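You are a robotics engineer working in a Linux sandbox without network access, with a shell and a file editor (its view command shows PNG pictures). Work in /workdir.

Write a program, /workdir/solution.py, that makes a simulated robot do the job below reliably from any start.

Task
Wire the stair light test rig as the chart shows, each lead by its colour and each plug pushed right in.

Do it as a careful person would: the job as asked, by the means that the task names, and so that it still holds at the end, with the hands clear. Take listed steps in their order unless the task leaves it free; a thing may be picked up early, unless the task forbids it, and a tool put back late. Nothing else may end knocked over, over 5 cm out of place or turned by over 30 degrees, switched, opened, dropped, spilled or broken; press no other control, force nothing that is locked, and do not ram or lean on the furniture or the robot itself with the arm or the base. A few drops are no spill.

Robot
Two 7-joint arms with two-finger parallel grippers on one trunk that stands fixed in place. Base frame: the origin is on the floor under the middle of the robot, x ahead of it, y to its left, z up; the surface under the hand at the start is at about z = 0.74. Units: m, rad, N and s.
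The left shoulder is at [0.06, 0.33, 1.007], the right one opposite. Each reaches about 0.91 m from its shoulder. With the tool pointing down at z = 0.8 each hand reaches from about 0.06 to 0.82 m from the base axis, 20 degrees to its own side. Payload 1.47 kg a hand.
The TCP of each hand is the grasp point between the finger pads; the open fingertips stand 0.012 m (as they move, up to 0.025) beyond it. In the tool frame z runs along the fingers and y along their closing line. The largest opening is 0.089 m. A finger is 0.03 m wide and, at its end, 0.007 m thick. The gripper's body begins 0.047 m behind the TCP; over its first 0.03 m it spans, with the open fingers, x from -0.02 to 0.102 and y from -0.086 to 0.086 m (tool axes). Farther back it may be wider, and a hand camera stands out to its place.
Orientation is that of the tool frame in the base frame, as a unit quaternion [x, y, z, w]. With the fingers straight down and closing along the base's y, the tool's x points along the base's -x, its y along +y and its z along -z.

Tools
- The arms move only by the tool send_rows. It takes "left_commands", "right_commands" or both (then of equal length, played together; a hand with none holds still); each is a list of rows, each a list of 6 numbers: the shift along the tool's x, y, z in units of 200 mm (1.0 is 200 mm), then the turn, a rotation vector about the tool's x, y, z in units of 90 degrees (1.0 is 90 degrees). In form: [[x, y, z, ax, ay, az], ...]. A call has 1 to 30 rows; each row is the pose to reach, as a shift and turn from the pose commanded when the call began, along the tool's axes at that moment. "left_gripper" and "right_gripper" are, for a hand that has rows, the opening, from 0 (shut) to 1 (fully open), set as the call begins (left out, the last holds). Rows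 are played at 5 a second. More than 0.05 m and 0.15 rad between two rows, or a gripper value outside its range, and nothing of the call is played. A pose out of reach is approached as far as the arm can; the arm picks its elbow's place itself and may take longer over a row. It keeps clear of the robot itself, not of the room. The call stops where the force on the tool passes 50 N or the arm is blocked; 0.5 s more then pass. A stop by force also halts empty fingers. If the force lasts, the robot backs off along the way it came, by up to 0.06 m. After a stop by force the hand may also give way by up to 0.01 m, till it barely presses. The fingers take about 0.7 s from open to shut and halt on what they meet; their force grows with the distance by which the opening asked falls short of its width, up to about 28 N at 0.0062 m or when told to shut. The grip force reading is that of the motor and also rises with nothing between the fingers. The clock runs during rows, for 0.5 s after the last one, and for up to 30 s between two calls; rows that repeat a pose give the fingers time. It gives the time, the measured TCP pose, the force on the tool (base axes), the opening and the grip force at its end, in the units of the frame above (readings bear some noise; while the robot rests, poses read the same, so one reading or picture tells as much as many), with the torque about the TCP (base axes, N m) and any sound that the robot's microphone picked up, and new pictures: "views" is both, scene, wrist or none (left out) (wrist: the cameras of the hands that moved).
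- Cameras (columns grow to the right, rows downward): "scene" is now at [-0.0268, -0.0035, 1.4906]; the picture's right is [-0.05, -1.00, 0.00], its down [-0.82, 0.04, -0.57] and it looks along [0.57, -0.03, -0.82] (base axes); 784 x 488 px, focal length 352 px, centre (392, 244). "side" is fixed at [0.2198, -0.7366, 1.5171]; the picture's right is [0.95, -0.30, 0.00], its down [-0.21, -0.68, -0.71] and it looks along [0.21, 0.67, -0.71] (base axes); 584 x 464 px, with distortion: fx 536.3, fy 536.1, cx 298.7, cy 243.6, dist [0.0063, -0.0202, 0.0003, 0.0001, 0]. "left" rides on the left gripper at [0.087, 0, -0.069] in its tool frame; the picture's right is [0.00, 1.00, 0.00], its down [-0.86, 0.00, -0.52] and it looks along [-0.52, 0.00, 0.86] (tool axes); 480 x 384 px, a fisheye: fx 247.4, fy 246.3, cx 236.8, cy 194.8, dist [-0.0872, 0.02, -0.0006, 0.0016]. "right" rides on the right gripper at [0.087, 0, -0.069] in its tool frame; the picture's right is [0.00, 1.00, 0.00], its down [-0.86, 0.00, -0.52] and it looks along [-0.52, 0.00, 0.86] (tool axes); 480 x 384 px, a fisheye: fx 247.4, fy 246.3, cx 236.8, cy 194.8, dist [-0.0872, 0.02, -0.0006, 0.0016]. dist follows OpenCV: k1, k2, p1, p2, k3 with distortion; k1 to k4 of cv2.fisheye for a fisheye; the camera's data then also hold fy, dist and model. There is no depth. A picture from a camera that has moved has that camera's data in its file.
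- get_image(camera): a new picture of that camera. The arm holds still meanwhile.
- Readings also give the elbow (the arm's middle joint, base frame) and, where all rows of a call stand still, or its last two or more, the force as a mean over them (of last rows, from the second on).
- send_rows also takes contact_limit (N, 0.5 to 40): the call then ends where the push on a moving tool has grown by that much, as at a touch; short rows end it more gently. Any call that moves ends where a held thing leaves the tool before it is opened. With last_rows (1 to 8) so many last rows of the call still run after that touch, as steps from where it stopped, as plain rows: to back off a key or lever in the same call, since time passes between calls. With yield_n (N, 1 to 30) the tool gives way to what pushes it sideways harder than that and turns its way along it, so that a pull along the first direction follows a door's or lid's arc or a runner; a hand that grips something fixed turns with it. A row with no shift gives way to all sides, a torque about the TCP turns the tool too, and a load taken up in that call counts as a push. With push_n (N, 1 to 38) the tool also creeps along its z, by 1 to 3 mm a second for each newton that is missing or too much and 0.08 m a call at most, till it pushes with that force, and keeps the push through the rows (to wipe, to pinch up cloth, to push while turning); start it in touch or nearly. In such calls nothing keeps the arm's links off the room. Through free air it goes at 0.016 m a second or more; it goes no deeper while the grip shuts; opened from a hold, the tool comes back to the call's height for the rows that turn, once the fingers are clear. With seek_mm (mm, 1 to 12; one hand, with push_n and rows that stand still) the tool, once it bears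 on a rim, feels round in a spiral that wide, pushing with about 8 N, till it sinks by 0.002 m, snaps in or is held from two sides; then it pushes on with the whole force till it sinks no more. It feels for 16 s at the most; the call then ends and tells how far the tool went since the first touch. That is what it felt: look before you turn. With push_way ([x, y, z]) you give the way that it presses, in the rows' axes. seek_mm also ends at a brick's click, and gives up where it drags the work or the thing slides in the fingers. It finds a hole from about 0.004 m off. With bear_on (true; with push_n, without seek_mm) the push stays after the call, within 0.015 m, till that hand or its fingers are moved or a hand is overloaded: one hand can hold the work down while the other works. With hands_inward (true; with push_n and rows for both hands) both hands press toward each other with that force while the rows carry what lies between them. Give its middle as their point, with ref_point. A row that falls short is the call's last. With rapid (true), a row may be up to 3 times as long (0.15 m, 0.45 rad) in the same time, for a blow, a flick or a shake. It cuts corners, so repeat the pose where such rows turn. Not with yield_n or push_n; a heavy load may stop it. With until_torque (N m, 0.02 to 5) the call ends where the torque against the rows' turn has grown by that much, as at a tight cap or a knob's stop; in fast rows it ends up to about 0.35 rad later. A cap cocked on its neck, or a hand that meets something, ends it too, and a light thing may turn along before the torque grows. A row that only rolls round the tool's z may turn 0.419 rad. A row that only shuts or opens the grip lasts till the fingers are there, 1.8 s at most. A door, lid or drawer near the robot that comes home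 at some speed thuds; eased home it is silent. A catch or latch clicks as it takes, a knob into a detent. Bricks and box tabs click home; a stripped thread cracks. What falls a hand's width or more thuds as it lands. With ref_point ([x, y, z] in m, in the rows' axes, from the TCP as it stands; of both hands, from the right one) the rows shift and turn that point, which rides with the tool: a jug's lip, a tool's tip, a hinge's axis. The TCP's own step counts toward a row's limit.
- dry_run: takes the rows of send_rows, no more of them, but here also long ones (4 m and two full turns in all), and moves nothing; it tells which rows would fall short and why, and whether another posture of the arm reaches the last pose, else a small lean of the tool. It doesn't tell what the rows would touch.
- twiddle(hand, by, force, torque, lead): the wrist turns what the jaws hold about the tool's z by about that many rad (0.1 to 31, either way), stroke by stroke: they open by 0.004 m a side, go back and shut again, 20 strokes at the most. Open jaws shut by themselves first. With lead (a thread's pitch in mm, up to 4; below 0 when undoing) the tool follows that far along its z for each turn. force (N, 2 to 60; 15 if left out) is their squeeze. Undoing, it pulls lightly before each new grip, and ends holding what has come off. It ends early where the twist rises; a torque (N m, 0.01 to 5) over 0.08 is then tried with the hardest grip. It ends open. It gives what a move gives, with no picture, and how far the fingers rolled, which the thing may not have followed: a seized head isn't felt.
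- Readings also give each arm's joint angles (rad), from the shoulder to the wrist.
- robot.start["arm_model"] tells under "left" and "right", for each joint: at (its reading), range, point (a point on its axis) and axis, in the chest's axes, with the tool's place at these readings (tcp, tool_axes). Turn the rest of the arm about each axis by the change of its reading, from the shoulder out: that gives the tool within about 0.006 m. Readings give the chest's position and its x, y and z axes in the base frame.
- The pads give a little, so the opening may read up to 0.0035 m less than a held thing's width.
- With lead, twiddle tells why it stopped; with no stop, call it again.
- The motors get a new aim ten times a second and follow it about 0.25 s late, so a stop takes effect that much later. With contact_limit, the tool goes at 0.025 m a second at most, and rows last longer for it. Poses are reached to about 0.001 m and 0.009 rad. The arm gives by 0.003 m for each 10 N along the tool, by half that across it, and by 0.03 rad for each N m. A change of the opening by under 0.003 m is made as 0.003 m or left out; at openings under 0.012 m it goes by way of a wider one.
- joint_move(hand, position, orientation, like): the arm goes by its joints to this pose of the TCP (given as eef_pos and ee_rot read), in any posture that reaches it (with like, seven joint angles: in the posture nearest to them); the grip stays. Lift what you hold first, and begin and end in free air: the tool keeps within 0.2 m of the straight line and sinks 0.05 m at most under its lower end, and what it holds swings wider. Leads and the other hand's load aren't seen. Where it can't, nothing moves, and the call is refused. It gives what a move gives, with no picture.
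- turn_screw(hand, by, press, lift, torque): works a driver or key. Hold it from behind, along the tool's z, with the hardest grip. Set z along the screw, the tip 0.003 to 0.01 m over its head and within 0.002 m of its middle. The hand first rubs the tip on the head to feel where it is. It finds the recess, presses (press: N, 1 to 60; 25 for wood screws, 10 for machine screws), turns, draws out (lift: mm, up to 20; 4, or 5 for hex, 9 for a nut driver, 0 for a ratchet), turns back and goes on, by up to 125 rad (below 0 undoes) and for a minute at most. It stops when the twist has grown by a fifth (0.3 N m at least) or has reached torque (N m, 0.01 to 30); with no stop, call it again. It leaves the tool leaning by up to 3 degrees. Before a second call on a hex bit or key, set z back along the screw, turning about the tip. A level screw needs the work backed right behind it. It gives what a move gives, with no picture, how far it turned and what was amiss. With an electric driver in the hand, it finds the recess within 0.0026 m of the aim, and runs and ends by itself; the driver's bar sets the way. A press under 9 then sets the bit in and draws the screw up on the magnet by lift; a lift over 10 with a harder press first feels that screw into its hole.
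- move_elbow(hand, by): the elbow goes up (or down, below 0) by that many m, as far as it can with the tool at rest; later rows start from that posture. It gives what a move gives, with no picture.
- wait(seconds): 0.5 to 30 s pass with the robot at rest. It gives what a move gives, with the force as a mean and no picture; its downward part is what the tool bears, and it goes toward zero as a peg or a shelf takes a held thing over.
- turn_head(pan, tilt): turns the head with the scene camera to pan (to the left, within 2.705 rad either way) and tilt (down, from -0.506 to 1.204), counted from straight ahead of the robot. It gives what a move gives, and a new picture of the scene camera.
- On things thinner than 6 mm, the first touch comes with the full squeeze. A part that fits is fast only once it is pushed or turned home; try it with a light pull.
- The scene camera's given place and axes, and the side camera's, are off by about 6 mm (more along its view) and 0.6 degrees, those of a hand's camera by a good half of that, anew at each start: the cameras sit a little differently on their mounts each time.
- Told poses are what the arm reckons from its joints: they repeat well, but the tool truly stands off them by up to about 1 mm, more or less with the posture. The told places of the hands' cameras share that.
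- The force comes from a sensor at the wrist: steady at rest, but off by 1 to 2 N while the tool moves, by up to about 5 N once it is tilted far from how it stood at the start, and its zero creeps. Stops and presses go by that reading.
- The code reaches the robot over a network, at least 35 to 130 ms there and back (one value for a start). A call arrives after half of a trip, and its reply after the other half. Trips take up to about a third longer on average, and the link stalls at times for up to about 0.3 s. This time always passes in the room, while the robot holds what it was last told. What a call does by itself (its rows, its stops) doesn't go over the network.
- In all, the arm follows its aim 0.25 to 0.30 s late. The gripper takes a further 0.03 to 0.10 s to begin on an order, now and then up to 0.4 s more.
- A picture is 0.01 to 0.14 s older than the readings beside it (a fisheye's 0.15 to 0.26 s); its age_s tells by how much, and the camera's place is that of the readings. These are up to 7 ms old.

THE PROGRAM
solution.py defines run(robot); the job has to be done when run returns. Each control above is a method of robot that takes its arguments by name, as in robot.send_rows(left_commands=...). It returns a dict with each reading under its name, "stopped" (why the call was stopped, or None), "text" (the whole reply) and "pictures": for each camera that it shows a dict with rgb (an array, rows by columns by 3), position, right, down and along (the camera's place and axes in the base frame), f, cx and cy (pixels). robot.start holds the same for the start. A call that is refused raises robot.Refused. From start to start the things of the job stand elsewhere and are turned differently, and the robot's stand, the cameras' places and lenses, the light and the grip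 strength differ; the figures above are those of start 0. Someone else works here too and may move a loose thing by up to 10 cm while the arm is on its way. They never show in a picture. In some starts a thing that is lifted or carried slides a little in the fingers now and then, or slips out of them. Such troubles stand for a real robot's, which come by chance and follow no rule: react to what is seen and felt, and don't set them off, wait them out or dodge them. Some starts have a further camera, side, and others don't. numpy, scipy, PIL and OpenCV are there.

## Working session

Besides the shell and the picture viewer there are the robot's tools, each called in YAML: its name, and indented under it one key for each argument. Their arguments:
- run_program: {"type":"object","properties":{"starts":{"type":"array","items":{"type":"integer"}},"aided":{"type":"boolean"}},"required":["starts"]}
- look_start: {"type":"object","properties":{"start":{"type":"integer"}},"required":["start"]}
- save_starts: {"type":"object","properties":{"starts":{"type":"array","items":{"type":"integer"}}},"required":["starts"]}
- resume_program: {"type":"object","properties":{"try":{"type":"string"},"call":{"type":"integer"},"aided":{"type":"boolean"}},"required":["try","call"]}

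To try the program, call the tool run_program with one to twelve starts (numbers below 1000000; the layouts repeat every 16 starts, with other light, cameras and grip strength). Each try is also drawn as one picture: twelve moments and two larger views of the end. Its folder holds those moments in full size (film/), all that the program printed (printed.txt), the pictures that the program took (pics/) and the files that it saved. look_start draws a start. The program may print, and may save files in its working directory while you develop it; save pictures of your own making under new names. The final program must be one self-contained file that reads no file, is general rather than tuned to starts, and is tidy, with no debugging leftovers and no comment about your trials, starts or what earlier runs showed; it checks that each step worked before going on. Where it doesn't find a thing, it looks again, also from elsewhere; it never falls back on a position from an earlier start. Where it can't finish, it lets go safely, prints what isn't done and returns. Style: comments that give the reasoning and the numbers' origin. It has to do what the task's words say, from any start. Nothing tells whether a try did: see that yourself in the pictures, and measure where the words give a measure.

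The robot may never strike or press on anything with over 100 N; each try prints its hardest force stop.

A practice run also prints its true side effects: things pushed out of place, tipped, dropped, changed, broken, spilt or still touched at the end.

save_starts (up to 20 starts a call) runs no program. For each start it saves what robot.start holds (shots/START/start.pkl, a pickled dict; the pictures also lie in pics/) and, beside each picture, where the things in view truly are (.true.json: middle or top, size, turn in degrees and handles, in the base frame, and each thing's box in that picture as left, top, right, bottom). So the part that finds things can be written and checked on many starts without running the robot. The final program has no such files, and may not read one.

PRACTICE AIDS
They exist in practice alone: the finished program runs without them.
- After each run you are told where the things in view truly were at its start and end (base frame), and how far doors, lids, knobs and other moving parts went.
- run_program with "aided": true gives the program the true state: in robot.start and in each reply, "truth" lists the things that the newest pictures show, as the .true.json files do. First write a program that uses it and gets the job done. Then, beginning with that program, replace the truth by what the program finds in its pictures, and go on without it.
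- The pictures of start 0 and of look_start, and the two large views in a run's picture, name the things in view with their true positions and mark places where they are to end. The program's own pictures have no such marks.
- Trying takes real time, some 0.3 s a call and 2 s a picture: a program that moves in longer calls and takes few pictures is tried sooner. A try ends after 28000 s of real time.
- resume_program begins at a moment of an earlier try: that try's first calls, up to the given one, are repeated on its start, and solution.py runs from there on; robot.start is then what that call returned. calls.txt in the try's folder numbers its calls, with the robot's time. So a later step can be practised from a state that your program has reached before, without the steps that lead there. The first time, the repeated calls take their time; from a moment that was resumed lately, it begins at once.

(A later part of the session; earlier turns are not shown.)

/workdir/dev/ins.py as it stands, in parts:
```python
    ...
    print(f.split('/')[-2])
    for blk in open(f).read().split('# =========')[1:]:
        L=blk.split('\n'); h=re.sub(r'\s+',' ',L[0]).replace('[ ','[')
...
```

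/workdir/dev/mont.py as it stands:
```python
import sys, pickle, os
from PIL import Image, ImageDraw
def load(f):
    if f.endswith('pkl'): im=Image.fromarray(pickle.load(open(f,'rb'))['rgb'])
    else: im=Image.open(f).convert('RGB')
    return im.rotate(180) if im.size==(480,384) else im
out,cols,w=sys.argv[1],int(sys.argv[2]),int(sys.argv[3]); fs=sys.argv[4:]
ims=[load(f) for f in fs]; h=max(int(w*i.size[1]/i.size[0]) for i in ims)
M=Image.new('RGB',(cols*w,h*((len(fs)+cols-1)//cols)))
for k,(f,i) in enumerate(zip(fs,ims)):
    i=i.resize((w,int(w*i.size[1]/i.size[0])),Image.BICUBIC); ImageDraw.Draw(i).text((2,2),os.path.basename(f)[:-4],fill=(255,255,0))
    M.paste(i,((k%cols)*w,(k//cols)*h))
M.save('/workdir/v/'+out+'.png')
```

run_program:
  starts: [35,57,42,102]
  aided: true

```text
start 35: the program ran to its end; ended at 1578 s after 974 calls; force stops 0; side effects: none; picture: runs/012_start35/film.png
truly, at the start (base frame, m): red lead middle [0.534, 0.133, 0.751]; red plug middle [0.652, 0.154, 0.755], turned 89.0 degrees; red plug middle [0.652, 0.11, 0.755], turned 89.0 degrees; yellow lead middle [0.536, 0.349, 0.751]; yellow plug middle [0.655, 0.37, 0.755], turned 89.0 degrees; yellow plug middle [0.654, 0.326, 0.755], turned 89.0 degrees; white lead middle [0.53, -0.191, 0.751]; white plug middle [0.649, -0.17, 0.755], turned 89.0 degrees; white plug middle [0.649, -0.214, 0.755], turned 89.0 degrees; blue lead middle [0.532, 0.025, 0.751]; blue plug middle [0.651, 0.046, 0.755], turned 89.0 degrees; blue plug middle [0.651, 0.002, 0.755], turned 89.0 degrees; green lead middle [0.529, -0.299, 0.751]; green plug middle [0.648, -0.278, 0.755], turned 89.0 degrees; green plug middle [0.648, -0.322, 0.755], turned 89.0 degrees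; orange lead middle [0.535, 0.241, 0.751]
truly, at the end (base frame, m): red lead middle [0.6, 0.24, 0.77]; red plug middle [0.714, 0.313, 0.79], turned 90.0 degrees; red plug middle [0.712, 0.183, 0.79], turned 89.0 degrees; yellow lead middle [0.622, 0.182, 0.773]; yellow plug middle [0.711, 0.077, 0.79], turned 89.0 degrees; yellow plug middle [0.714, 0.277, 0.79], turned 90.0 degrees; white lead middle [0.622, -0.106, 0.77]; white plug middle [0.711, 0.041, 0.79], turned 89.0 degrees; white plug middle [0.681, -0.278, 0.756], turned 53.0 degrees; blue lead middle [0.614, 0.024, 0.773]; blue plug middle [0.712, 0.147, 0.79], turned 90.0 degrees; blue plug middle [0.71, -0.101, 0.79], turned 89.0 degrees; green lead middle [0.617, -0.094, 0.78]; green plug middle [0.709, -0.195, 0.79], turned 89.0 degrees; green plug middle [0.71, 0.005, 0.79], turned 89.0 degrees; orange lead middle [0.622, -0.141, 0.777]
Looking again: neither hand reaches both the orange plug and its socket.
Looking again: the fingers shut to 0 mm, not on the orange plug alone.
Looking again: the white plug swung out of the right hand's reach.
Looking again: stopped in row 2 (left hand): the force on the tool changed by as much as was asked; the commanded pose now lies on the row's line, as far along as the tool got.
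Looking again: the white plug is not where it was.
Looking again: the white plug is not where it was.
Looking again: the right hand's fingers came down on something.
home 13

start 57: the program ran to its end; ended at 1109 s after 710 calls; force stops 1, the hardest at 50 N; side effects: none; picture: runs/012_start57/film.png
truly, at the start (base frame, m): red lead middle [0.376, 0.128, 0.751]; red plug middle [0.494, 0.15, 0.755], turned 90.0 degrees; red plug middle [0.494, 0.106, 0.755], turned 90.0 degrees; yellow lead middle [0.376, 0.344, 0.751]; yellow plug middle [0.494, 0.366, 0.755], turned 90.0 degrees; yellow plug middle [0.494, 0.322, 0.755], turned 90.0 degrees; white lead middle [0.375, -0.196, 0.751]; white plug middle [0.494, -0.174, 0.755], turned 90.0 degrees; white plug middle [0.494, -0.218, 0.755], turned 90.0 degrees; blue lead middle [0.375, 0.02, 0.751]; blue plug middle [0.494, 0.042, 0.755], turned 90.0 degrees; blue plug middle [0.494, -0.002, 0.755], turned 90.0 degrees; green lead middle [0.375, -0.304, 0.751]; green plug middle [0.494, -0.282, 0.755], turned 90.0 degrees; green plug middle [0.494, -0.326, 0.755], turned 90.0 degrees; orange lead middle [0.376, 0.236, 0.751]
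truly, at the end (base frame, m): red lead middle [0.443, 0.236, 0.769]; red plug middle [0.555, 0.31, 0.79], turned 90.0 degrees; red plug middle [0.554, 0.18, 0.79], turned 90.0 degrees; yellow lead middle [0.465, 0.178, 0.772]; yellow plug middle [0.555, 0.074, 0.79], turned 89.0 degrees; yellow plug middle [0.555, 0.274, 0.79], turned 90.0 degrees; white lead middle [0.469, 0.14, 0.772]; white plug middle [0.555, 0.038, 0.79], turned 90.0 degrees; white plug middle [0.555, 0.238, 0.79], turned 90.0 degrees; blue lead middle [0.458, 0.021, 0.77]; blue plug middle [0.554, 0.144, 0.79], turned 90.0 degrees; blue plug middle [0.555, -0.104, 0.79], turned 90.0 degrees; green lead middle [0.464, -0.098, 0.773]; green plug middle [0.555, -0.198, 0.79], turned 90.0 degrees; green plug middle [0.554, 0.002, 0.79], turned 91.0 degrees; orange lead middle [0.462, -0.144, 0.773]
Looking again: the fingers shut to 0 mm, not on the black plug alone.
Looking again: stopped in row 2 (right hand): the force on the tool changed by as much as was asked; the commanded pose now lies on the row's line, as far along as the tool got.
home 14

start 42: the program ran to its end; ended at 1066 s after 684 calls; force stops 0; side effects: none; picture: runs/012_start42/film.png
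truly, at the start (base frame, m): red lead middle [0.476, 0.078, 0.751]; red plug middle [0.594, 0.1, 0.755], turned 90.0 degrees; red plug middle [0.594, 0.056, 0.755], turned 90.0 degrees; yellow lead middle [0.476, 0.294, 0.751]; yellow plug middle [0.594, 0.316, 0.755], turned 90.0 degrees; yellow plug middle [0.594, 0.272, 0.755], turned 90.0 degrees; white lead middle [0.475, -0.246, 0.751]; white plug middle [0.594, -0.224, 0.755], turned 90.0 degrees; white plug middle [0.594, -0.268, 0.755], turned 90.0 degrees; blue lead middle [0.475, -0.03, 0.751]; blue plug middle [0.594, -0.008, 0.755], turned 90.0 degrees; blue plug middle [0.594, -0.052, 0.755], turned 90.0 degrees; green lead middle [0.475, -0.354, 0.751]; green plug middle [0.594, -0.332, 0.755], turned 90.0 degrees; green plug middle [0.594, -0.376, 0.755], turned 90.0 degrees; orange lead middle [0.476, 0.186, 0.751]
truly, at the end (base frame, m): red lead middle [0.542, 0.186, 0.769]; red plug middle [0.654, 0.26, 0.79], turned 90.0 degrees; red plug middle [0.654, 0.13, 0.79], turned 90.0 degrees; yellow lead middle [0.564, 0.128, 0.772]; yellow plug middle [0.654, 0.025, 0.79], turned 89.0 degrees; yellow plug middle [0.654, 0.224, 0.79], turned 90.0 degrees; white lead middle [0.567, 0.091, 0.772]; white plug middle [0.655, -0.012, 0.79], turned 90.0 degrees; white plug middle [0.654, 0.188, 0.79], turned 90.0 degrees; blue lead middle [0.557, -0.029, 0.771]; blue plug middle [0.653, 0.094, 0.79], turned 90.0 degrees; blue plug middle [0.654, -0.154, 0.79], turned 90.0 degrees; green lead middle [0.564, -0.147, 0.774]; green plug middle [0.655, -0.248, 0.79], turned 90.0 degrees; green plug middle [0.655, -0.048, 0.79], turned 90.0 degrees; orange lead middle [0.562, -0.192, 0.774]
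home 14

start 102: the program ran to its end; ended at 1329 s after 808 calls; force stops 0; side effects: none; picture: runs/012_start102/film.png
truly, at the start (base frame, m): red lead middle [0.526, -0.022, 0.751]; red plug middle [0.644, 0.0, 0.755], turned 90.0 degrees; red plug middle [0.644, -0.044, 0.755], turned 90.0 degrees; yellow lead middle [0.526, 0.194, 0.751]; yellow plug middle [0.644, 0.216, 0.755], turned 90.0 degrees; yellow plug middle [0.644, 0.172, 0.755], turned 90.0 degrees; white lead middle [0.525, -0.346, 0.751]; white plug middle [0.644, -0.324, 0.755], turned 90.0 degrees; white plug middle [0.644, -0.368, 0.755], turned 90.0 degrees; blue lead middle [0.525, -0.13, 0.751]; blue plug middle [0.644, -0.108, 0.755], turned 90.0 degrees; blue plug middle [0.644, -0.152, 0.755], turned 90.0 degrees; green lead middle [0.526, -0.454, 0.751]; green plug middle [0.644, -0.432, 0.755], turned 90.0 degrees; green plug middle [0.644, -0.476, 0.755], turned 90.0 degrees; orange lead middle [0.526, 0.086, 0.751]
truly, at the end (base frame, m): red lead middle [0.591, 0.087, 0.77]; red plug middle [0.703, 0.161, 0.79], turned 90.0 degrees; red plug middle [0.703, 0.031, 0.79], turned 90.0 degrees; yellow lead middle [0.614, 0.029, 0.773]; yellow plug middle [0.704, -0.075, 0.79], turned 90.0 degrees; yellow plug middle [0.704, 0.125, 0.79], turned 90.0 degrees; white lead middle [0.619, -0.252, 0.767]; white plug middle [0.703, -0.111, 0.79], turned 90.0 degrees; white plug middle [0.679, -0.423, 0.756], turned 52.0 degrees; blue lead middle [0.607, -0.128, 0.771]; blue plug middle [0.703, -0.005, 0.79], turned 90.0 degrees; blue plug middle [0.703, -0.253, 0.79], turned 90.0 degrees; green lead middle [0.609, -0.248, 0.778]; green plug middle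 [0.703, -0.347, 0.79], turned 90.0 degrees; green plug middle [0.704, -0.147, 0.79], turned 91.0 degrees; orange lead middle [0.624, -0.277, 0.778]
Looking again: the white plug is not where it was.
Looking again: stopped in row 3 (right hand): the force on the tool changed by as much as was asked; the commanded pose now lies on the row's line, as far along as the tool got.
Looking again: the white plug is not where it was.
Looking again: the fingers shut to 0 mm, not on the white plug alone.
Looking again: the right hand's fingers came down on something.
home 13
```

```bash
cd /workdir; for r in 35 57 42 102; do echo == $r; grep -n "TROUBLE\|=========" runs/012_start$r/log.txt | grep -v " press " | cut -c1-80 | sed -E 's/  # =========//; s/ +/ /g; s/ 7. ?\]/]/' | tr '\n' ';'; echo; grep -c " press " runs/012_start$r/log.txt; done
```

```text
== 35
28: orange [-75.4 194.4] -54.0;96: orange [-78.6 239.4] -254.0;182: # TROUBLE neither hand reaches both the orange plug and its socket;213: orange [-107.7 208.4] -254.0;258: # TROUBLE the fingers shut to 0 mm, not on the orange plug alone;288: orange [-150.3 193.2] -254.0;349: red [-73.1 129.4] 290.0;415: red [-72.8 86.4] 160.0;476: yellow [-71.4 303.6] 254.0;543: yellow [-71.7 346.7] 54.0;610: white [ -73.2 -194.8] 18.0;680: white [ -74.2 -237.6] 218.0;732: # TROUBLE the white plug swung out of the right hand's reach;774: white [ -15.7 -303.5] 218.0;806: # TROUBLE stopped in row 2 (left hand): the force on the tool changed by a;843: white [ -17.1 -300.5] 218.0;863: # TROUBLE the white plug is not where it was;900: white [ -17.3 -300.3] 218.0;921: # TROUBLE the white plug is not where it was;958: black [ -74.2 -131.1] -290.0;1022: black [-75.7 -86.1] -160.0;1085: blue [-75.2 22.1] 124.0;1153: blue [-74.2 -22.] -124.0;1174: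 # TROUBLE the right hand's fingers came down on something;1214: blue [-73.5 -24.3] -124.0;1304: green [ -75.3 -302.5] -218.0;1371: green [ -74.9 -345.8] -18.0;
13
== 57
28: orange [-74.9 194.2] -54.0;94: orange [-72.3 238.8] -254.0;162: red [-76.4 131.4] 290.0;226: red [-76. 87.7] 160.0;267: yellow [-76.2 303.1] 254.0;333: yellow [-76.7 345.9] 54.0;374: white [ -74. -194.4] 18.0;442: white [ -74.4 -237.4] 218.0;485: black [ -76.8 -129.] -290.0;551: black [-75.4 -85.3] -160.0;572: # TROUBLE the fingers shut to 0 mm, not on the black plug alone;610: black [-71.6 -78.7] -160.0;632: # TROUBLE stopped in row 2 (right hand): the force on the tool changed by ;670: black [-66. -90.] -160.0;734: blue [-75.5 21.5] 124.0;804: blue [-75.6 -22.2] -124.0;873: green [ -76. -302.7] -218.0;914: green [ -76.1 -346.2] -18.0;
10
== 42
28: orange [-74.6 194.4] -54.0;71: orange [-76.3 237.8] -254.0;139: red [-75.2 130.1] 290.0;203: red [-75.7 86.7] 160.0;244: yellow [-75.9 301.4] 254.0;310: yellow [-76.2 345.4] 54.0;380: white [ -74.2 -194.9] 18.0;452: white [ -75.6 -238.9] 218.0;524: black [ -75.3 -131.] -290.0;586: black [-75. -86.5] -160.0;627: blue [-76.1 22.3] 124.0;696: blue [-74.7 -22.] -124.0;761: green [ -76.9 -303.1] -218.0;829: green [ -77.5 -346.8] -18.0;
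11
== 102
28: orange [-74.6 194.2] -54.0;95: orange [-73.9 239.7] -254.0;163: red [-74.3 131.4] 290.0;200: red [-76. 86.2] 160.0;269: yellow [-75.5 300.7] 254.0;335: yellow [-75.8 346.2] 54.0;406: white [ -74.6 -195.9] 18.0;448: white [ -77.3 -238.4] 218.0;468: # TROUBLE the white plug is not where it was;505: white [ -52.2 -263.4] 218.0;530: # TROUBLE stopped in row 3 (right hand): the force on the tool changed by ;567: white [ -43.8 -272.8] 218.0;588: # TROUBLE the white plug is not where it was;626: white [ -43.7 -272.9] 218.0;646: # TROUBLE the fingers shut to 0 mm, not on the white plug alone;686: black [ -75.7 -130.7] -290.0;755: black [-75.6 -85.7] -160.0;818: blue [-74.6 21.4] 124.0;887: blue [-76.1 -23.5] -124.0;908: # TROUBLE the right hand's fingers came down on something;947: blue [-73.4 -23.2] -124.0;1037: green [ -76.3 -304.6] -218.0;1103: green [ -76.9 -347.9] -18.0;
10
```

View /workdir/runs/012_start42/film.png

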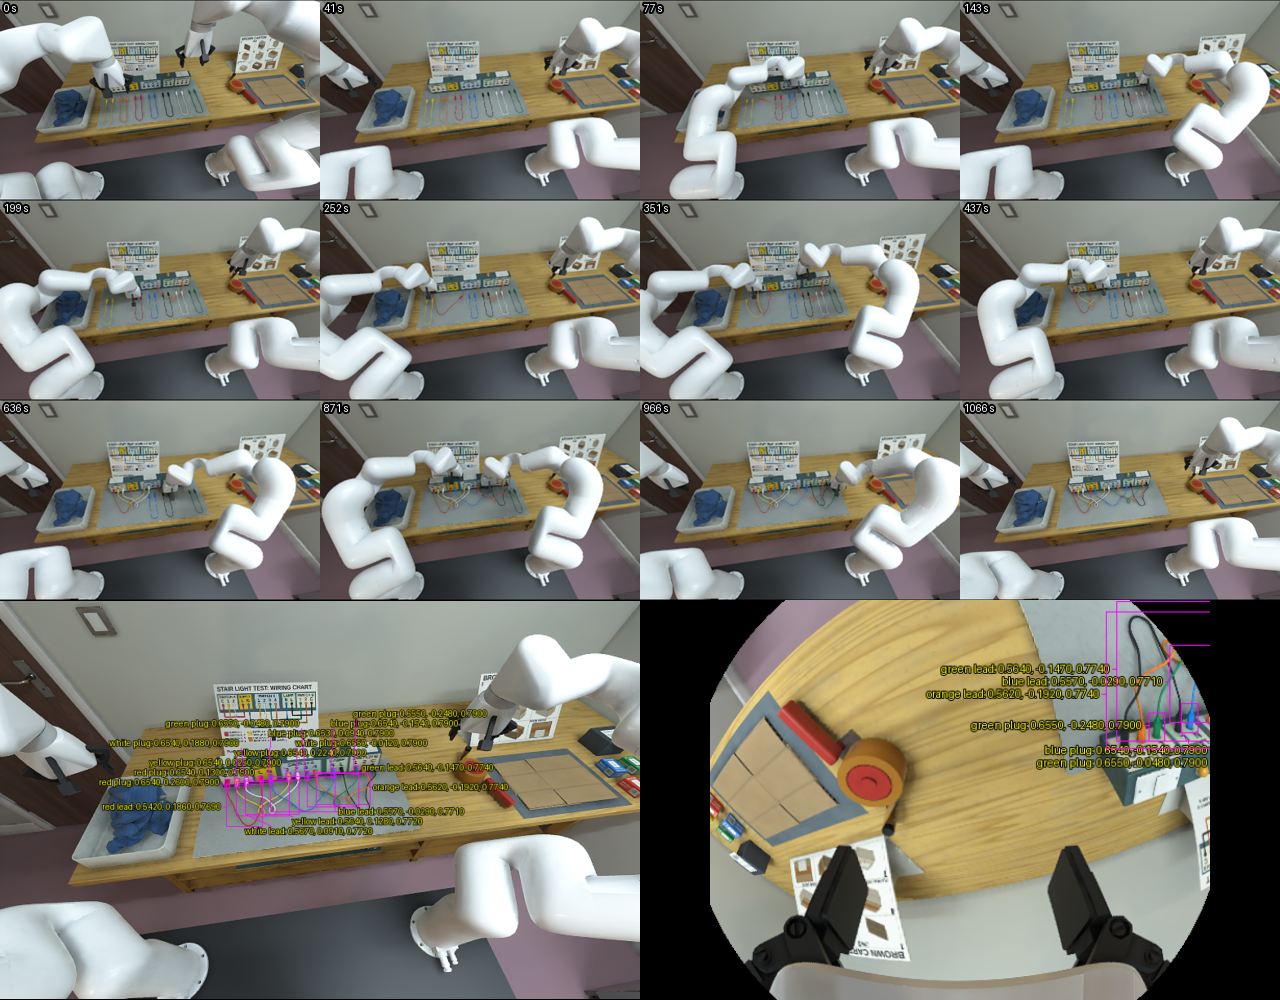

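```bash
cd /workdir; cat > dev/K <<'EOF'
#!/bin/bash
# kept pictures between two log lines: K run from to
sed -n "$2,$3p" /workdir/runs/$1/log.txt | grep get_image | sed -E 's/^c([0-9]+) .*/\1/' | while read n; do ls /workdir/runs/$1/k$(printf %03d $n)_* 2>/dev/null; done
EOF
chmod +x dev/K; tail -1 runs/012_start42/log.txt | cut -c1-40; tail -1 runs/012_start35/log.txt | cut -c1-40
for a in "35 680 732" "102 448 468" "42 452 475" "57 442 465"; do set -- $a; echo == $1; dev/L 012_start$1 $2 $3 170 | grep "#" | grep -v "rig_shift\|dry"; done
python3 dev/mont.py a 3 480 $(dev/K 012_start35 680 732 | head -8 | sed -n '2p;4p;5p;6p;7p;8p') $(dev/K 012_start102 448 468 | head -2) $(dev/K 012_start42 452 475 | sed -n '2p;3p') $(dev/K 012_start57 442 465 | sed -n '2p;3p')
```

```text
c629 t=1066.0 w=4176 park<work R n=9 at=
c888 t=1577.6 w=4969 park<work R n=11 at
== 35
 # ========= white [ -74.2 -237.6 7. ] 218.0
 # found [(0.95 ([ -50.6 -261.1 7.  -679.7 0. ])) (0.59 ([-138.7 -70.7 7.  438.3 0. ]))] [([-11.8 20.  42.5]) ([ -50.2 -261.7 8.5])]
 # found [(0.97 ([ -52.8 -262.6 7.  -688.7 -0. ]))] [([-12.5 17.6 42.5]) ([ -50.6 -264.1 8.5])]
 # two sides 0.95 [ -51. -263.4 5.5 -659.4 79.9]
 # way in [ 3.8 48.7 0. ]
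 # found [(0.78 ([ -53.5 -263.1 7.  -712.2 -0. ]))] [([-13.3 17.6 42.5]) ([ -52.1 -264.  8.5])]
 # found [(0.77 ([ -54.2 -262.6 7.  -703.2 0. ]))] [([-12.8 18.4 42.5]) ([ -52.1 -263.1 8.5])]
 # two sides 0.79 [ -56.5 -259.2 11.7 -725.1 179.4]
 # way in [ 4.5 48.6 0. ]
 # found [(0.97 ([ -49.3 -260.7 7.  -652.9 0. ])) (0.57 ([-137.2 -70.4 7.  421.8 0. ]))] [([-11.9 19.6 42.5]) ([ -49.3 -262.2 8.5])]
 # found [(0.96 ([ -52.7 -262.8 7.  -693.8 0. ]))] [([-12.2 18.3 42.5]) ([ -50.7 -263.4 8.5])]
 # two sides 0.96 [ -52.6 -262.3 8.2 -643.2 89.2]
 # way in [-0.1 62.5 0. ]
 # low 0.97 [ 22.2 -2.5 0. -12.1 -0. ]
 # low 0.82 [ 26.2 -4.9 0. -253.8 -0. ]
 # TROUBLE the white plug swung out of the right hand's reach
== 102
 # ========= white [ -77.3 -238.4 7. ] 218.0
 # found [(0.96 ([ -49.9 -262.4 7.  -666.6 -0. ]))] [([-10.4 18.5 42.8]) ([ -48.3 -264.4 8.8])]
 # found [(0.97 ([ -51.4 -264.1 7.  -713.7 -0. ]))] [([-11.1 17.7 42.8]) ([ -48.2 -265.3 8.8])]
 # two sides 0.96 [ -51.7 -263.9 8.3 -642.3 112.4]
 # way in [ 2.4 45.5 0. ]
 # found [] [([-12.6 17.9 42.8]) ([ -48.3 -265.2 8.8])]
 # found [] [([-13.3 17.4 42.8]) ([ -49.5 -265.7 8.8])]
 # TROUBLE the white plug is not where it was
== 42
 # ========= white [ -75.6 -238.9 7. ] 218.0
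 # found [(0.97 ([ -65.8 -243.5 7.  -735.  0. ]))] [([-10.  17.5 42.8]) ([ -63.9 -247.6 8.8])]
 # found [(0.84 ([ -66.8 -245.5 7.  -765.  0. ]))] [([-11.3 17.  42.8]) ([ -64.6 -248.1 8.8])]
 # two sides 0.88 [ -67.2 -244.7 7.8 -707.6 97.2]
 # way in [19.2 31.5 0. ]
 # low 0.71 [ 0.6 -1.6 -0. -13.3 0. ]
== 57
 # ========= white [ -74.4 -237.4 7. ] 218.0
 # found [(0.95 ([ -64.7 -243.9 7.  -723.4 0. ]))] [([-9.6 18.1 42.2]) ([ -63.8 -247.1 8.2])]
 # found [(0.86 ([ -66.3 -246.  7.  -748.7 0. ]))] [([-11.4 16.8 42.2]) ([ -65.  -248.5 8.2])]
 # two sides 0.9 [ -66.7 -245.6 7.9 -739.1 -0.5]
 # way in [15.9 28.9 0. ]
 # low 0.59 [ 2.9 -1.2 -0. 24.6 0. ]
```

View /workdir/v/a.png

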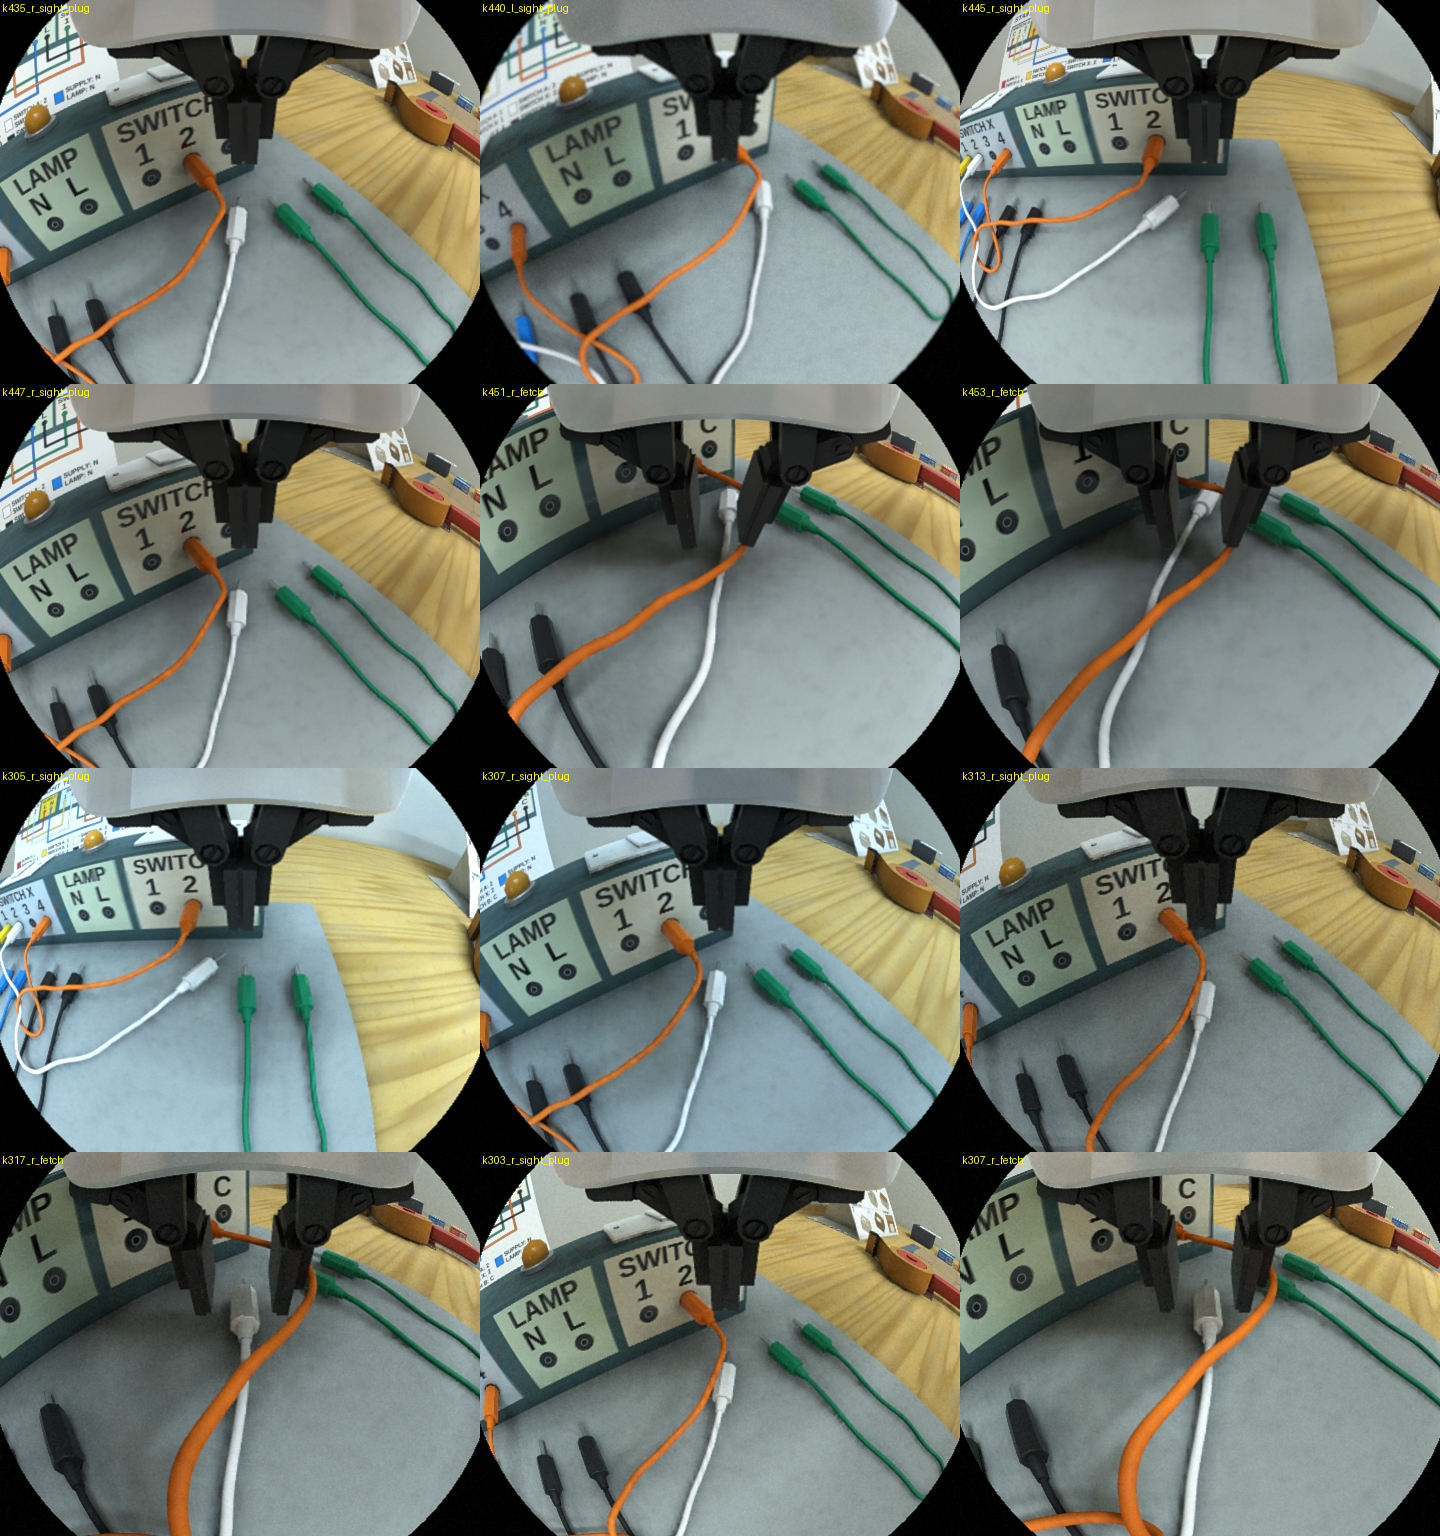

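```bash
cd /workdir; for a in "35 610 640" "102 406 430" "42 380 405" "57 374 400" "35 96 112" "102 95 112" "42 71 90" "57 94 112"; do set -- $a; echo == $1 $(dev/L 012_start$1 $2 $3 170 | grep "#" | grep "two sides\|way in"); done
python3 dev/mont.py a 3 480 $(dev/K 012_start35 610 680 | sed -n '2p;3p;6p') $(dev/K 012_start42 380 452 | sed -n '2p;3p;6p') $(dev/K 012_start102 406 448 | sed -n '2p') $(ls runs/012_start42/k*overview* | sed -n '1p;3p')
```

```text
== 35 # two sides 0.89 [ -72.2 -194.5 8. 48.1 139.9] # way in [7.9 4.2 0. ]
== 102 # two sides 0.87 [ -73.6 -194.3 6.4 33.6 49.6] # way in [4. 0. 0.]
== 42 # two sides 0.89 [ -74. -194.2 7.8 28.7 94.5] # way in [ 4. -0. 0.]
== 57 # two sides 0.88 [ -74.8 -194.3 9.2 44.6 103.6] # way in [4. 0.1 0. ]
== 35 # two sides 0.79 [ -72.2 232.2 6.4 1055.2 20.6] # way in [-0. 0. 0.]
== 102 # two sides 0.85 [ -74.3 229.1 8.7 1029.4 139.5] # way in [-0. 0. 0.]
== 42 # two sides 0.8 [ -70.4 233.7 3.2 1049. 3. ] # way in [-0. 0. 0.]
== 57 # two sides 0.79 [ -74.1 231.4 8.1 1024.8 51. ] # way in [-0. 0. 0.]
```

View /workdir/v/a.png

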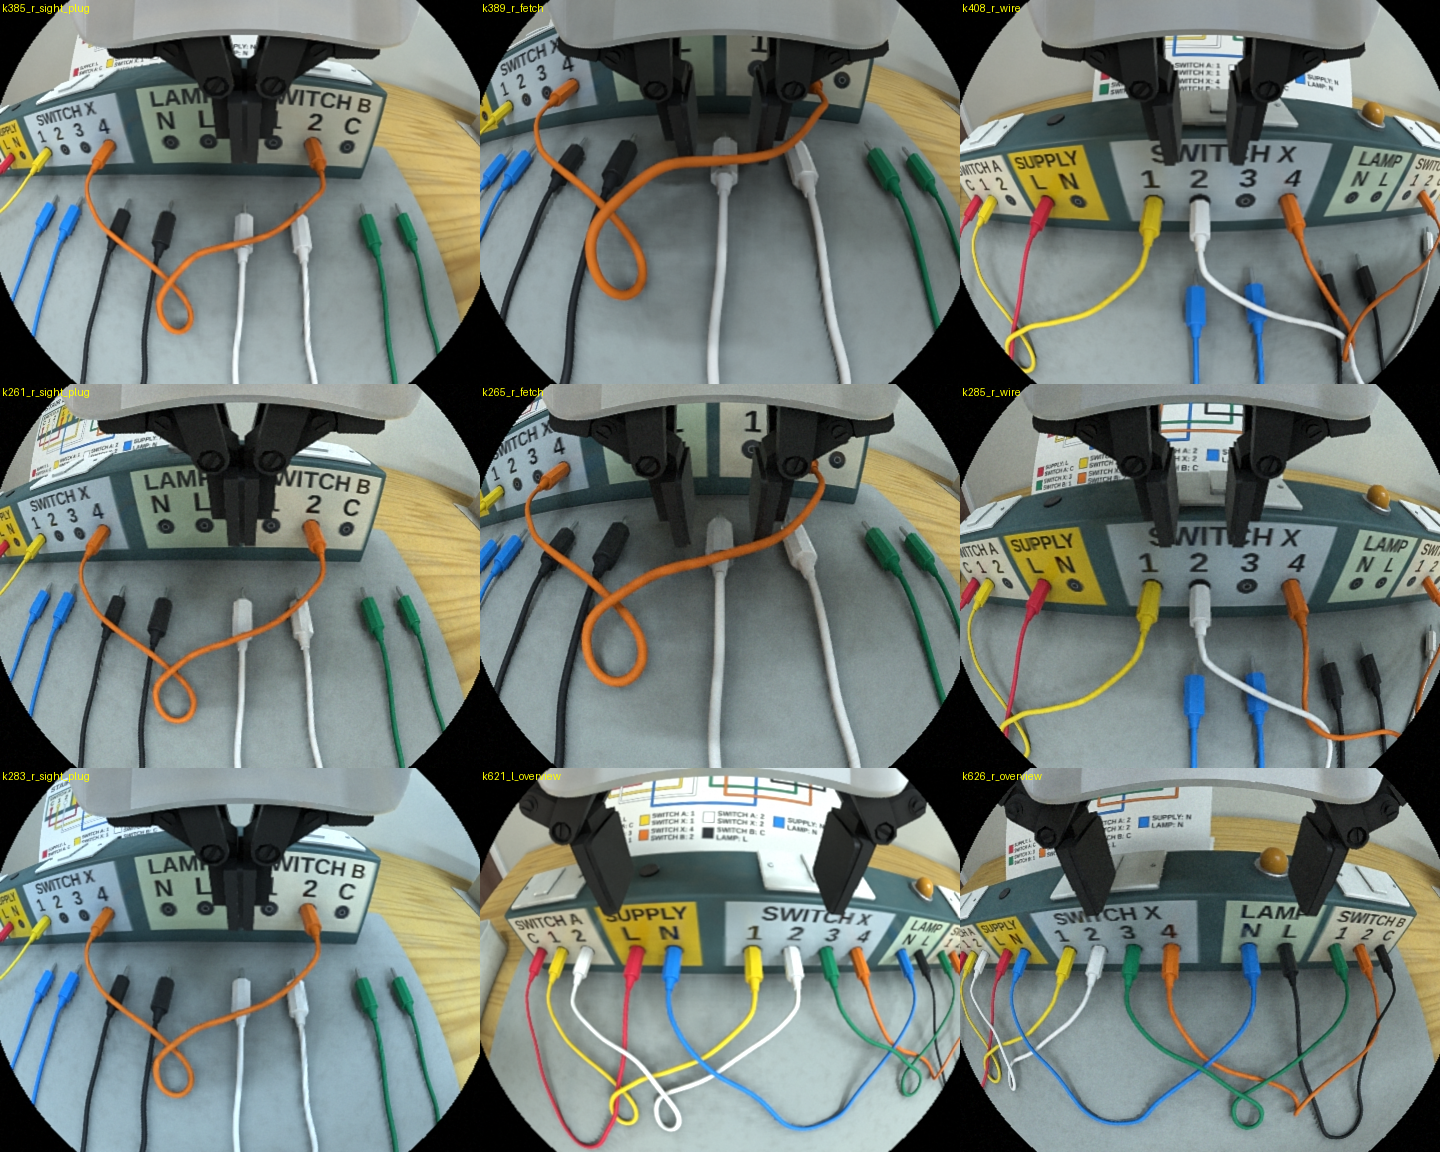

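```bash
cd /workdir; dev/L 012_start57 560 573 190 | grep -v "rig_shift" | sed -E 's/ q=\[[^]]*\]//'; echo; dev/L 012_start35 96 320 190 | grep -v "rig_shift\|overview\|park<\|socket \|find_rig\|sight_plug\|let_go\|two sides\|head says" | cut -c1-175
```

```text
 # two sides 0.68 [-76.6 -82.9 14.4 390. 228.1]
 # way in [12. -8.1 0. ]
c376 t=650.3 fetch<wire R n=1 at=[-72.7 -93.5 99.8] r=[-0.019 0.108 0.392] F=[-0.7 -0.6 1.4] w=0.0 
c377 t=653.5 fetch<wire R n=13 at=[-84.2 -87.1 53.4] r=[-0.027 0.11 0.391] F=[-0.6 -0.4 1.3] w=0.0 {cl5} 
c378 t=654.9 set_opening<fetch R n=2 at=[-84.1 -87. 53.7] r=[-0.027 0.114 0.39 ] F=[-0.5 -0.7 1.1] w=28.0 
 # low 0.79 [-0.9 -0. -0.2 -0.2 0. ]
c380 t=656.9 lower<fetch R n=6 at=[-83.6 -85.9 39.1] r=[-0.026 0.112 0.388] F=[0.7 -0.5 2.4] w=28.0 {cl6} 
c381 t=658.3 set_opening<fetch R n=2 at=[-83.9 -85.6 38.6] r=[-0.024 0.112 0.389] F=[-0.3 0.0 2.1] w=0.0 
 # TROUBLE the fingers shut to 0 mm not on the black plug alone

 # ========= orange [-78.6 239.4 7. ] -254.0
 # found [(0.77 ([ -71.9 232.5 7.  1070.8 -0. ]))] []
 # found [(0.8 ([ -72.5 232.  7.  1059.1 -0. ]))] []
 # way in [-0. 0. 0.]
 # dry left left hand would fall short: row 3 (row 3: the arm is stretched; short by 0.136 m and 0.175 rad; no clear posture reaches the last pose from here)
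 # dry left left hand would fall short: row 3 (row 3: the arm is stretched; short by 0.097 m and 0.14 rad; no clear posture reaches the last pose from here)
 # dry left left hand would fall short: row 3 (row 3: the arm is stretched; short by 0.066 m and 0.087 rad; no clear posture reaches the last pose from here)
 # dry left left hand would fall short: row 3 (row 3: the arm is stretched; short by 0.037 m and 0.052 rad; no clear posture reaches the last pose from here)
 # found [(0.83 ([ -71.6 234.1 7.  1077.7 -0. ]))] []
 # found [(0.83 ([ -72.6 232.5 7.  1073.7 -0. ]))] []
 # way in [-0. 0. 0.]
 # dry right right hand would fall short: row 1 2 3 (row 1: the arm is stretched; short by 0.062 m and 0.471 rad; no clear posture reaches the last pose from here)
 # dry right right hand would fall short: row 1 2 3 (row 1: the arm is stretched; short by 0.063 m and 0.297 rad; no clear posture reaches the last pose from here; it does wit
 # dry right right hand would fall short: row 1 2 3 (row 1: the arm is stretched; short by 0.065 m and 0.105 rad; no clear posture reaches the last pose from here; it does wit
 # found [(0.77 ([ -72.3 232.6 7.  1078.2 -0. ]))] []
 # found [(0.81 ([ -72.5 232.1 7.  1064.6 0. ]))] []
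 # way in [-19.4 -35. 0. ]
c81 t=150.1 fetch<draw_out L n=4 at=[-111. 162.1 91.8] r=[0.002 0. 1.064] F=[-0.2 -0.3 0.2] w=0.0 q=[-0.5 0.8 1.1 1.8 -1.1 1.2 -1.1] 
c82 t=154.5 fetch<draw_out L n=19 at=[-92.4 195.8 45.3] r=[0.002 0. 1.064] F=[-0.2 -0.3 -0.3] w=0.0 q=[-0.6 0.9 1.1 1.7 -1.2 1.2 -1.1] {cl5} 
c83 t=155.9 set_opening<fetch L n=2 at=[-92.4 195.7 45.2] r=[0.002 0. 1.064] F=[-0.3 -0.1 -0.4] w=27.9 q=[-0.6 0.9 1.1 1.7 -1.2 1.2 -1.1] 
 # low 0.76 [ 0.7 0.7 0. 11.1 0. ]
c85 t=158.1 lower<fetch L n=6 at=[-91.9 196.7 30. ] r=[0.002 0. 1.064] F=[-0.2 -0.3 0.2] w=27.9 q=[-0.5 0.9 1. 1.7 -1.2 1.1 -1.1] {cl6} 
c86 t=159.5 set_opening<fetch L n=2 at=[-92.2 196.1 30.9] r=[0.002 0. 1.064] F=[-0.4 -1.8 2.2] w=3.6 q=[-0.5 0.9 1. 1.7 -1.2 1.1 -1.1] 
c88 t=162.5 fetch<draw_out L n=2 at=[-112.2 161.7 45.1] r=[0.002 0. 1.066] F=[0.0 0.0 -0.4] w=3.2 q=[-0.5 0.9 1.1 1.8 -1.2 1.2 -1.1] {cl6} 
c89 t=167.2 lay_down<draw_out L n=11 at=[-134. 197.8 100.1] r=[-0.004 -0.007 -0.003] F=[-0.1 -0.6 -0.1] w=3.2 q=[-1. 0.9 1.4 2.1 -1.2 1. -2.2] {cl6} 
c90 t=170.6 lay_down<draw_out L n=3 at=[-133.2 197.4 30.9] r=[-0.003 0.001 0.001] F=[-0.6 -0.4 1.2] w=3.2 q=[-0.9 1. 1.2 2.1 -1.4 0.9 -2.1] {cl6} 
 # found [(0.76 ([-109.1 208.  7.  866.5 -0. ]))] []
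 # found [(0.82 ([-107.5 208.2 7.  850.6 -0. ]))] []
 # way in [-0. 0. 0.]
 # dry left left hand would fall short: row 3 (row 3: the arm is stretched; short by 0.126 m and 0.157 rad; no clear posture reaches the last pose from here)
 # dry left left hand would fall short: row 3 (row 3: the arm is stretched; short by 0.089 m and 0.122 rad; no clear posture reaches the last pose from here)
 # dry left left hand would fall short: row 3 (row 3: the arm is stretched; short by 0.059 m and 0.087 rad; no clear posture reaches the last pose from here)
 # dry left left hand would fall short: row 3 (row 3: the arm is stretched; short by 0.035 m and 0.052 rad; no clear posture reaches the last pose from here)
 # found [(0.82 ([-108.4 206.9 7.  853.7 -0. ]))] []
 # found [(0.82 ([-108.1 207.7 7.  856.2 0. ]))] []
 # way in [-0. 0. 0.]
 # dry right right hand would fall short: row 1 2 3 (row 1: the arm is stretched; short by 0.013 m and 0.279 rad; no clear posture reaches the last pose from here; it does wit
 # dry right right hand would fall short: row 1 2 3 (row 1: the arm is stretched; short by 0.013 m and 0.105 rad; no clear posture reaches the last pose from here; it does wit
 # dry right right hand would fall short: row 1 2 3 (row 1: the arm is stretched; short by 0.013 m and 0.175 rad; no clear posture reaches the last pose from here; it does wit
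 # TROUBLE neither hand reaches both the orange plug and its socket
c105 t=199.4 set_opening<park L n=2 at=[-231. 504.3 283.5] r=[0.005 0.006 0.413] F=[-0.5 -0.2 -0.1] w=88.8 q=[-1.9 1. 2. 2. -1. 1.4 -2.5] 
 # ========= orange [-107.7 208.4 7. ] -254.0
 # found [(0.79 ([-108.5 208.1 7.  855.  -0. ]))] []
 # found [(0.82 ([-107.8 208.  7.  848.  0. ]))] []
 # way in [-26.5 -30. 0. ]
c122 t=230.0 fetch<draw_out L n=2 at=[-162. 147.3 91.7] r=[0.007 -0.001 0.849] F=[-0.3 -0.3 0.0] w=0.0 q=[-0.7 0.7 1.2 2. -1.1 1.1 -1.2] 
c123 t=234.4 fetch<draw_out L n=19 at=[-134.6 177.4 45.4] r=[-0.004 0.003 0.85 ] F=[-0.3 -0.4 0.0] w=0.0 q=[-0.6 0.8 1.1 2. -1.2 1.1 -1.2] {cl5} 
c124 t=235.8 set_opening<fetch L n=2 at=[-134.5 177.2 46.1] r=[-0.002 0.001 0.85 ] F=[-0.2 -0.2 -0.1] w=27.9 q=[-0.7 0.8 1.1 2. -1.2 1.1 -1.2] 
 # low 0.7 [-0.6 -0.2 -0. 0.9 0. ]
c126 t=237.9 lower<fetch L n=6 at=[-135.1 177. 29.3] r=[-0.004 0.003 0.847] F=[-0.2 -0.2 -0.1] w=27.9 q=[-0.6 0.8 1.1 2. -1.2 1. -1.2] {cl6} 
c127 t=239.3 set_opening<fetch L n=2 at=[-135.1 177.1 29.2] r=[-0.004 0.003 0.85 ] F=[-0.4 -0.3 0.1] w=6.3 q=[-0.6 0.8 1.1 2. -1.2 1. -1.2] 
c129 t=242.3 fetch<draw_out L n=2 at=[-161.1 147.1 46.4] r=[0.006 -0.001 0.84 ] F=[0.2 -0.3 -0.4] w=6.3 q=[-0.6 0.8 1.1 2. -1.2 1.1 -1.2] {cl6} 
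c130 t=244.9 lay_down<draw_out L n=7 at=[-175.2 177.6 30.4] r=[0.001 -0.003 0.003] F=[-0.3 -0.3 0.1] w=6.3 q=[-0.9 0.9 1.2 2.2 -1.4 0.8 -1.9] {cl6} 
 # found [(0.85 ([-151.3 193.7 7.  1015.1 0. ]))] []
 # found [(0.85 ([-151.9 193.4 7.  1011.4 0. ]))] []
 # way in [-0. 0. 0.]
c138 t=264.9 fetch<wire R n=3 at=[-161.7 182.8 101.4] r=[-0.056 0.112 0.949] F=[-0.3 -0.8 0.7] w=0.0 q=[0.5 1.2 1. 0.8 -0.9 1.3 -3. ] 
c139 t=267.5 fetch<wire R n=10 at=[-161.8 183.3 57.4] r=[-0.058 0.112 0.947] F=[-0.4 -0.3 0.1] w=0.0 q=[0.4 1.3 1. 0.8 -0.9 1.2 -3. ] {cl5} 
c140 t=268.7 set_opening<fetch R n=2 at=[-161.8 183.4 57.4] r=[-0.058 0.112 0.947] F=[-0.3 -0.3 0.1] w=27.9 q=[0.4 1.3 1. 0.8 -0.9 1.2 -3. ] 
 # low 0.91 [-2. -1.1 -0.5 56.2 0.4]
c142 t=270.9 lower<fetch R n=6 at=[-162.2 183.2 40.8] r=[-0.058 0.112 0.947] F=[-0.7 -0.3 0.0] w=27.9 q=[0.4 1.3 1. 0.8 -1. 1.2 -2.9] {cl6} 
c143 t=272.3 set_opening<fetch R n=2 at=[-162.1 183.1 40.9] r=[-0.062 0.103 0.947] F=[-0.3 -0.1 0.0] w=0.0 q=[0.4 1.3 1. 0.9 -1. 1.2 -2.9] 
 # TROUBLE the fingers shut to 0 mm not on the orange plug alone
c148 t=282.6 set_opening<park L n=2 at=[-232.3 502.4 281.8] r=[-0.004 -0.002 0.421] F=[-0.2 -0.3 0.1] w=88.8 q=[-1.9 1. 2. 2.1 -1. 1.4 -2.5] 
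 # ========= orange [-150.3 193.2 7. ] -254.0
 # found [(0.82 ([-151.4 193.3 7.  1039.  -0. ]))] []
 # found [(0.85 ([-150.8 192.6 7.  1030.9 0. ]))] []
 # way in [-0. 0. 0.]
c164 t=312.5 fetch<wire R n=4 at=[-156.2 183. 91.2] r=[0. 0.001 1.029] F=[-0.8 -0.4 0.2] w=0.0 q=[0.2 1.4 1.4 1. -1.4 1.3 -2.9] 
c165 t=315.3 fetch<wire R n=11 at=[-156.4 183.3 45.4] r=[-0. 0. 1.032] F=[-0.7 0.1 0.1] w=0.0 q=[0.2 1.4 1.3 1.1 -1.4 1.2 -2.9] {cl5} 
c166 t=316.6 set_opening<fetch R n=2 at=[-156.5 183.3 45.4] r=[-0. 0. 1.032] F=[-0.8 0.0 0.2] w=27.9 q=[0.2 1.4 1.3 1.1 -1.4 1.2 -2.9] 
 # low 0.82 [ 0.8 -0.7 0. 13.1 0. ]
c168 t=318.6 lower<fetch R n=6 at=[-156.5 182.9 30.1] r=[-0. 0.003 1.032] F=[-0.8 -0.1 0.0] w=27.9 q=[0.2 1.4 1.3 1.1 -1.4 1.2 -2.9] {cl6} 
c169 t=319.9 set_opening<fetch R n=2 at=[-156.4 182.9 30.5] r=[-0. 0. 1.032] F=[-0.6 -0.3 0.9] w=14.5 q=[0.2 1.4 1.3 1.1 -1.4 1.2 -2.9] 
c171 t=321.4 fetch<wire R n=2 at=[-156.9 183. 45.9] r=[-0. 0. 1.032] F=[-0.6 -0.1 -0.1] w=14.5 q=[0.2 1.4 1.3 1.1 -1.4 1.2 -2.9] {cl6} 
c172 t=343.8 insert<wire R n=14 at=[-55.4 -253.6 63.7] r=[0.002 -0.005 -0.002] F=[-0.7 -0.3 0.3] w=14.5 q=[-0.8 1.2 1.4 1.8 -1.5 1.1 -2.2] {cl6} 
 # front 0.55 [ -0. -0.7 0. -31.2 -0.1] [] [ -41.5 -251.1 40.7]
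c174 t=345.5 insert<wire R n=4 at=[-47. -254.3 66.2] r=[0.002 0.001 -0.003] F=[-0.5 -0.4 0.2] w=14.5 q=[-0.8 1.2 1.4 1.8 -1.4 1.1 -2.2] {cl6} 
c175 t=348.9 insert<wire R n=14 at=[-28.5 -252. 66. ] r=[-0.001 0.009 0.007] F=[-4.1 1.6 -0.2] w=14.5 q=[-0.8 1.2 1.4 1.7 -1.4 1.2 -2.2] {cl6} 
c176 t=349.8 push<insert R n=1 at=[-28.1 -252. 65.7] r=[0.004 -0.001 0.002] F=[-7.0 0.9 0.2] w=14.5 q=[-0.8 1.2 1.4 1.7 -1.4 1.2 -2.2] 
c177 t=350.6 push<insert R n=1 at=[-27. -251.8 65.4] r=[-0.006 0.001 -0.004] F=[-10.0 0.3 0.0] w=14.5 q=[-0.8 1.2 1.3 1.7 -1.4 1.2 -2.2] 
c178 t=351.5 push<insert R n=1 at=[-27.2 -251.9 65.1] r=[0. -0.007 -0.003] F=[-0.6 2.4 -1.5] w=14.5 q=[-0.8 1.2 1.3 1.7 -1.5 1.2 -2.2] 
```

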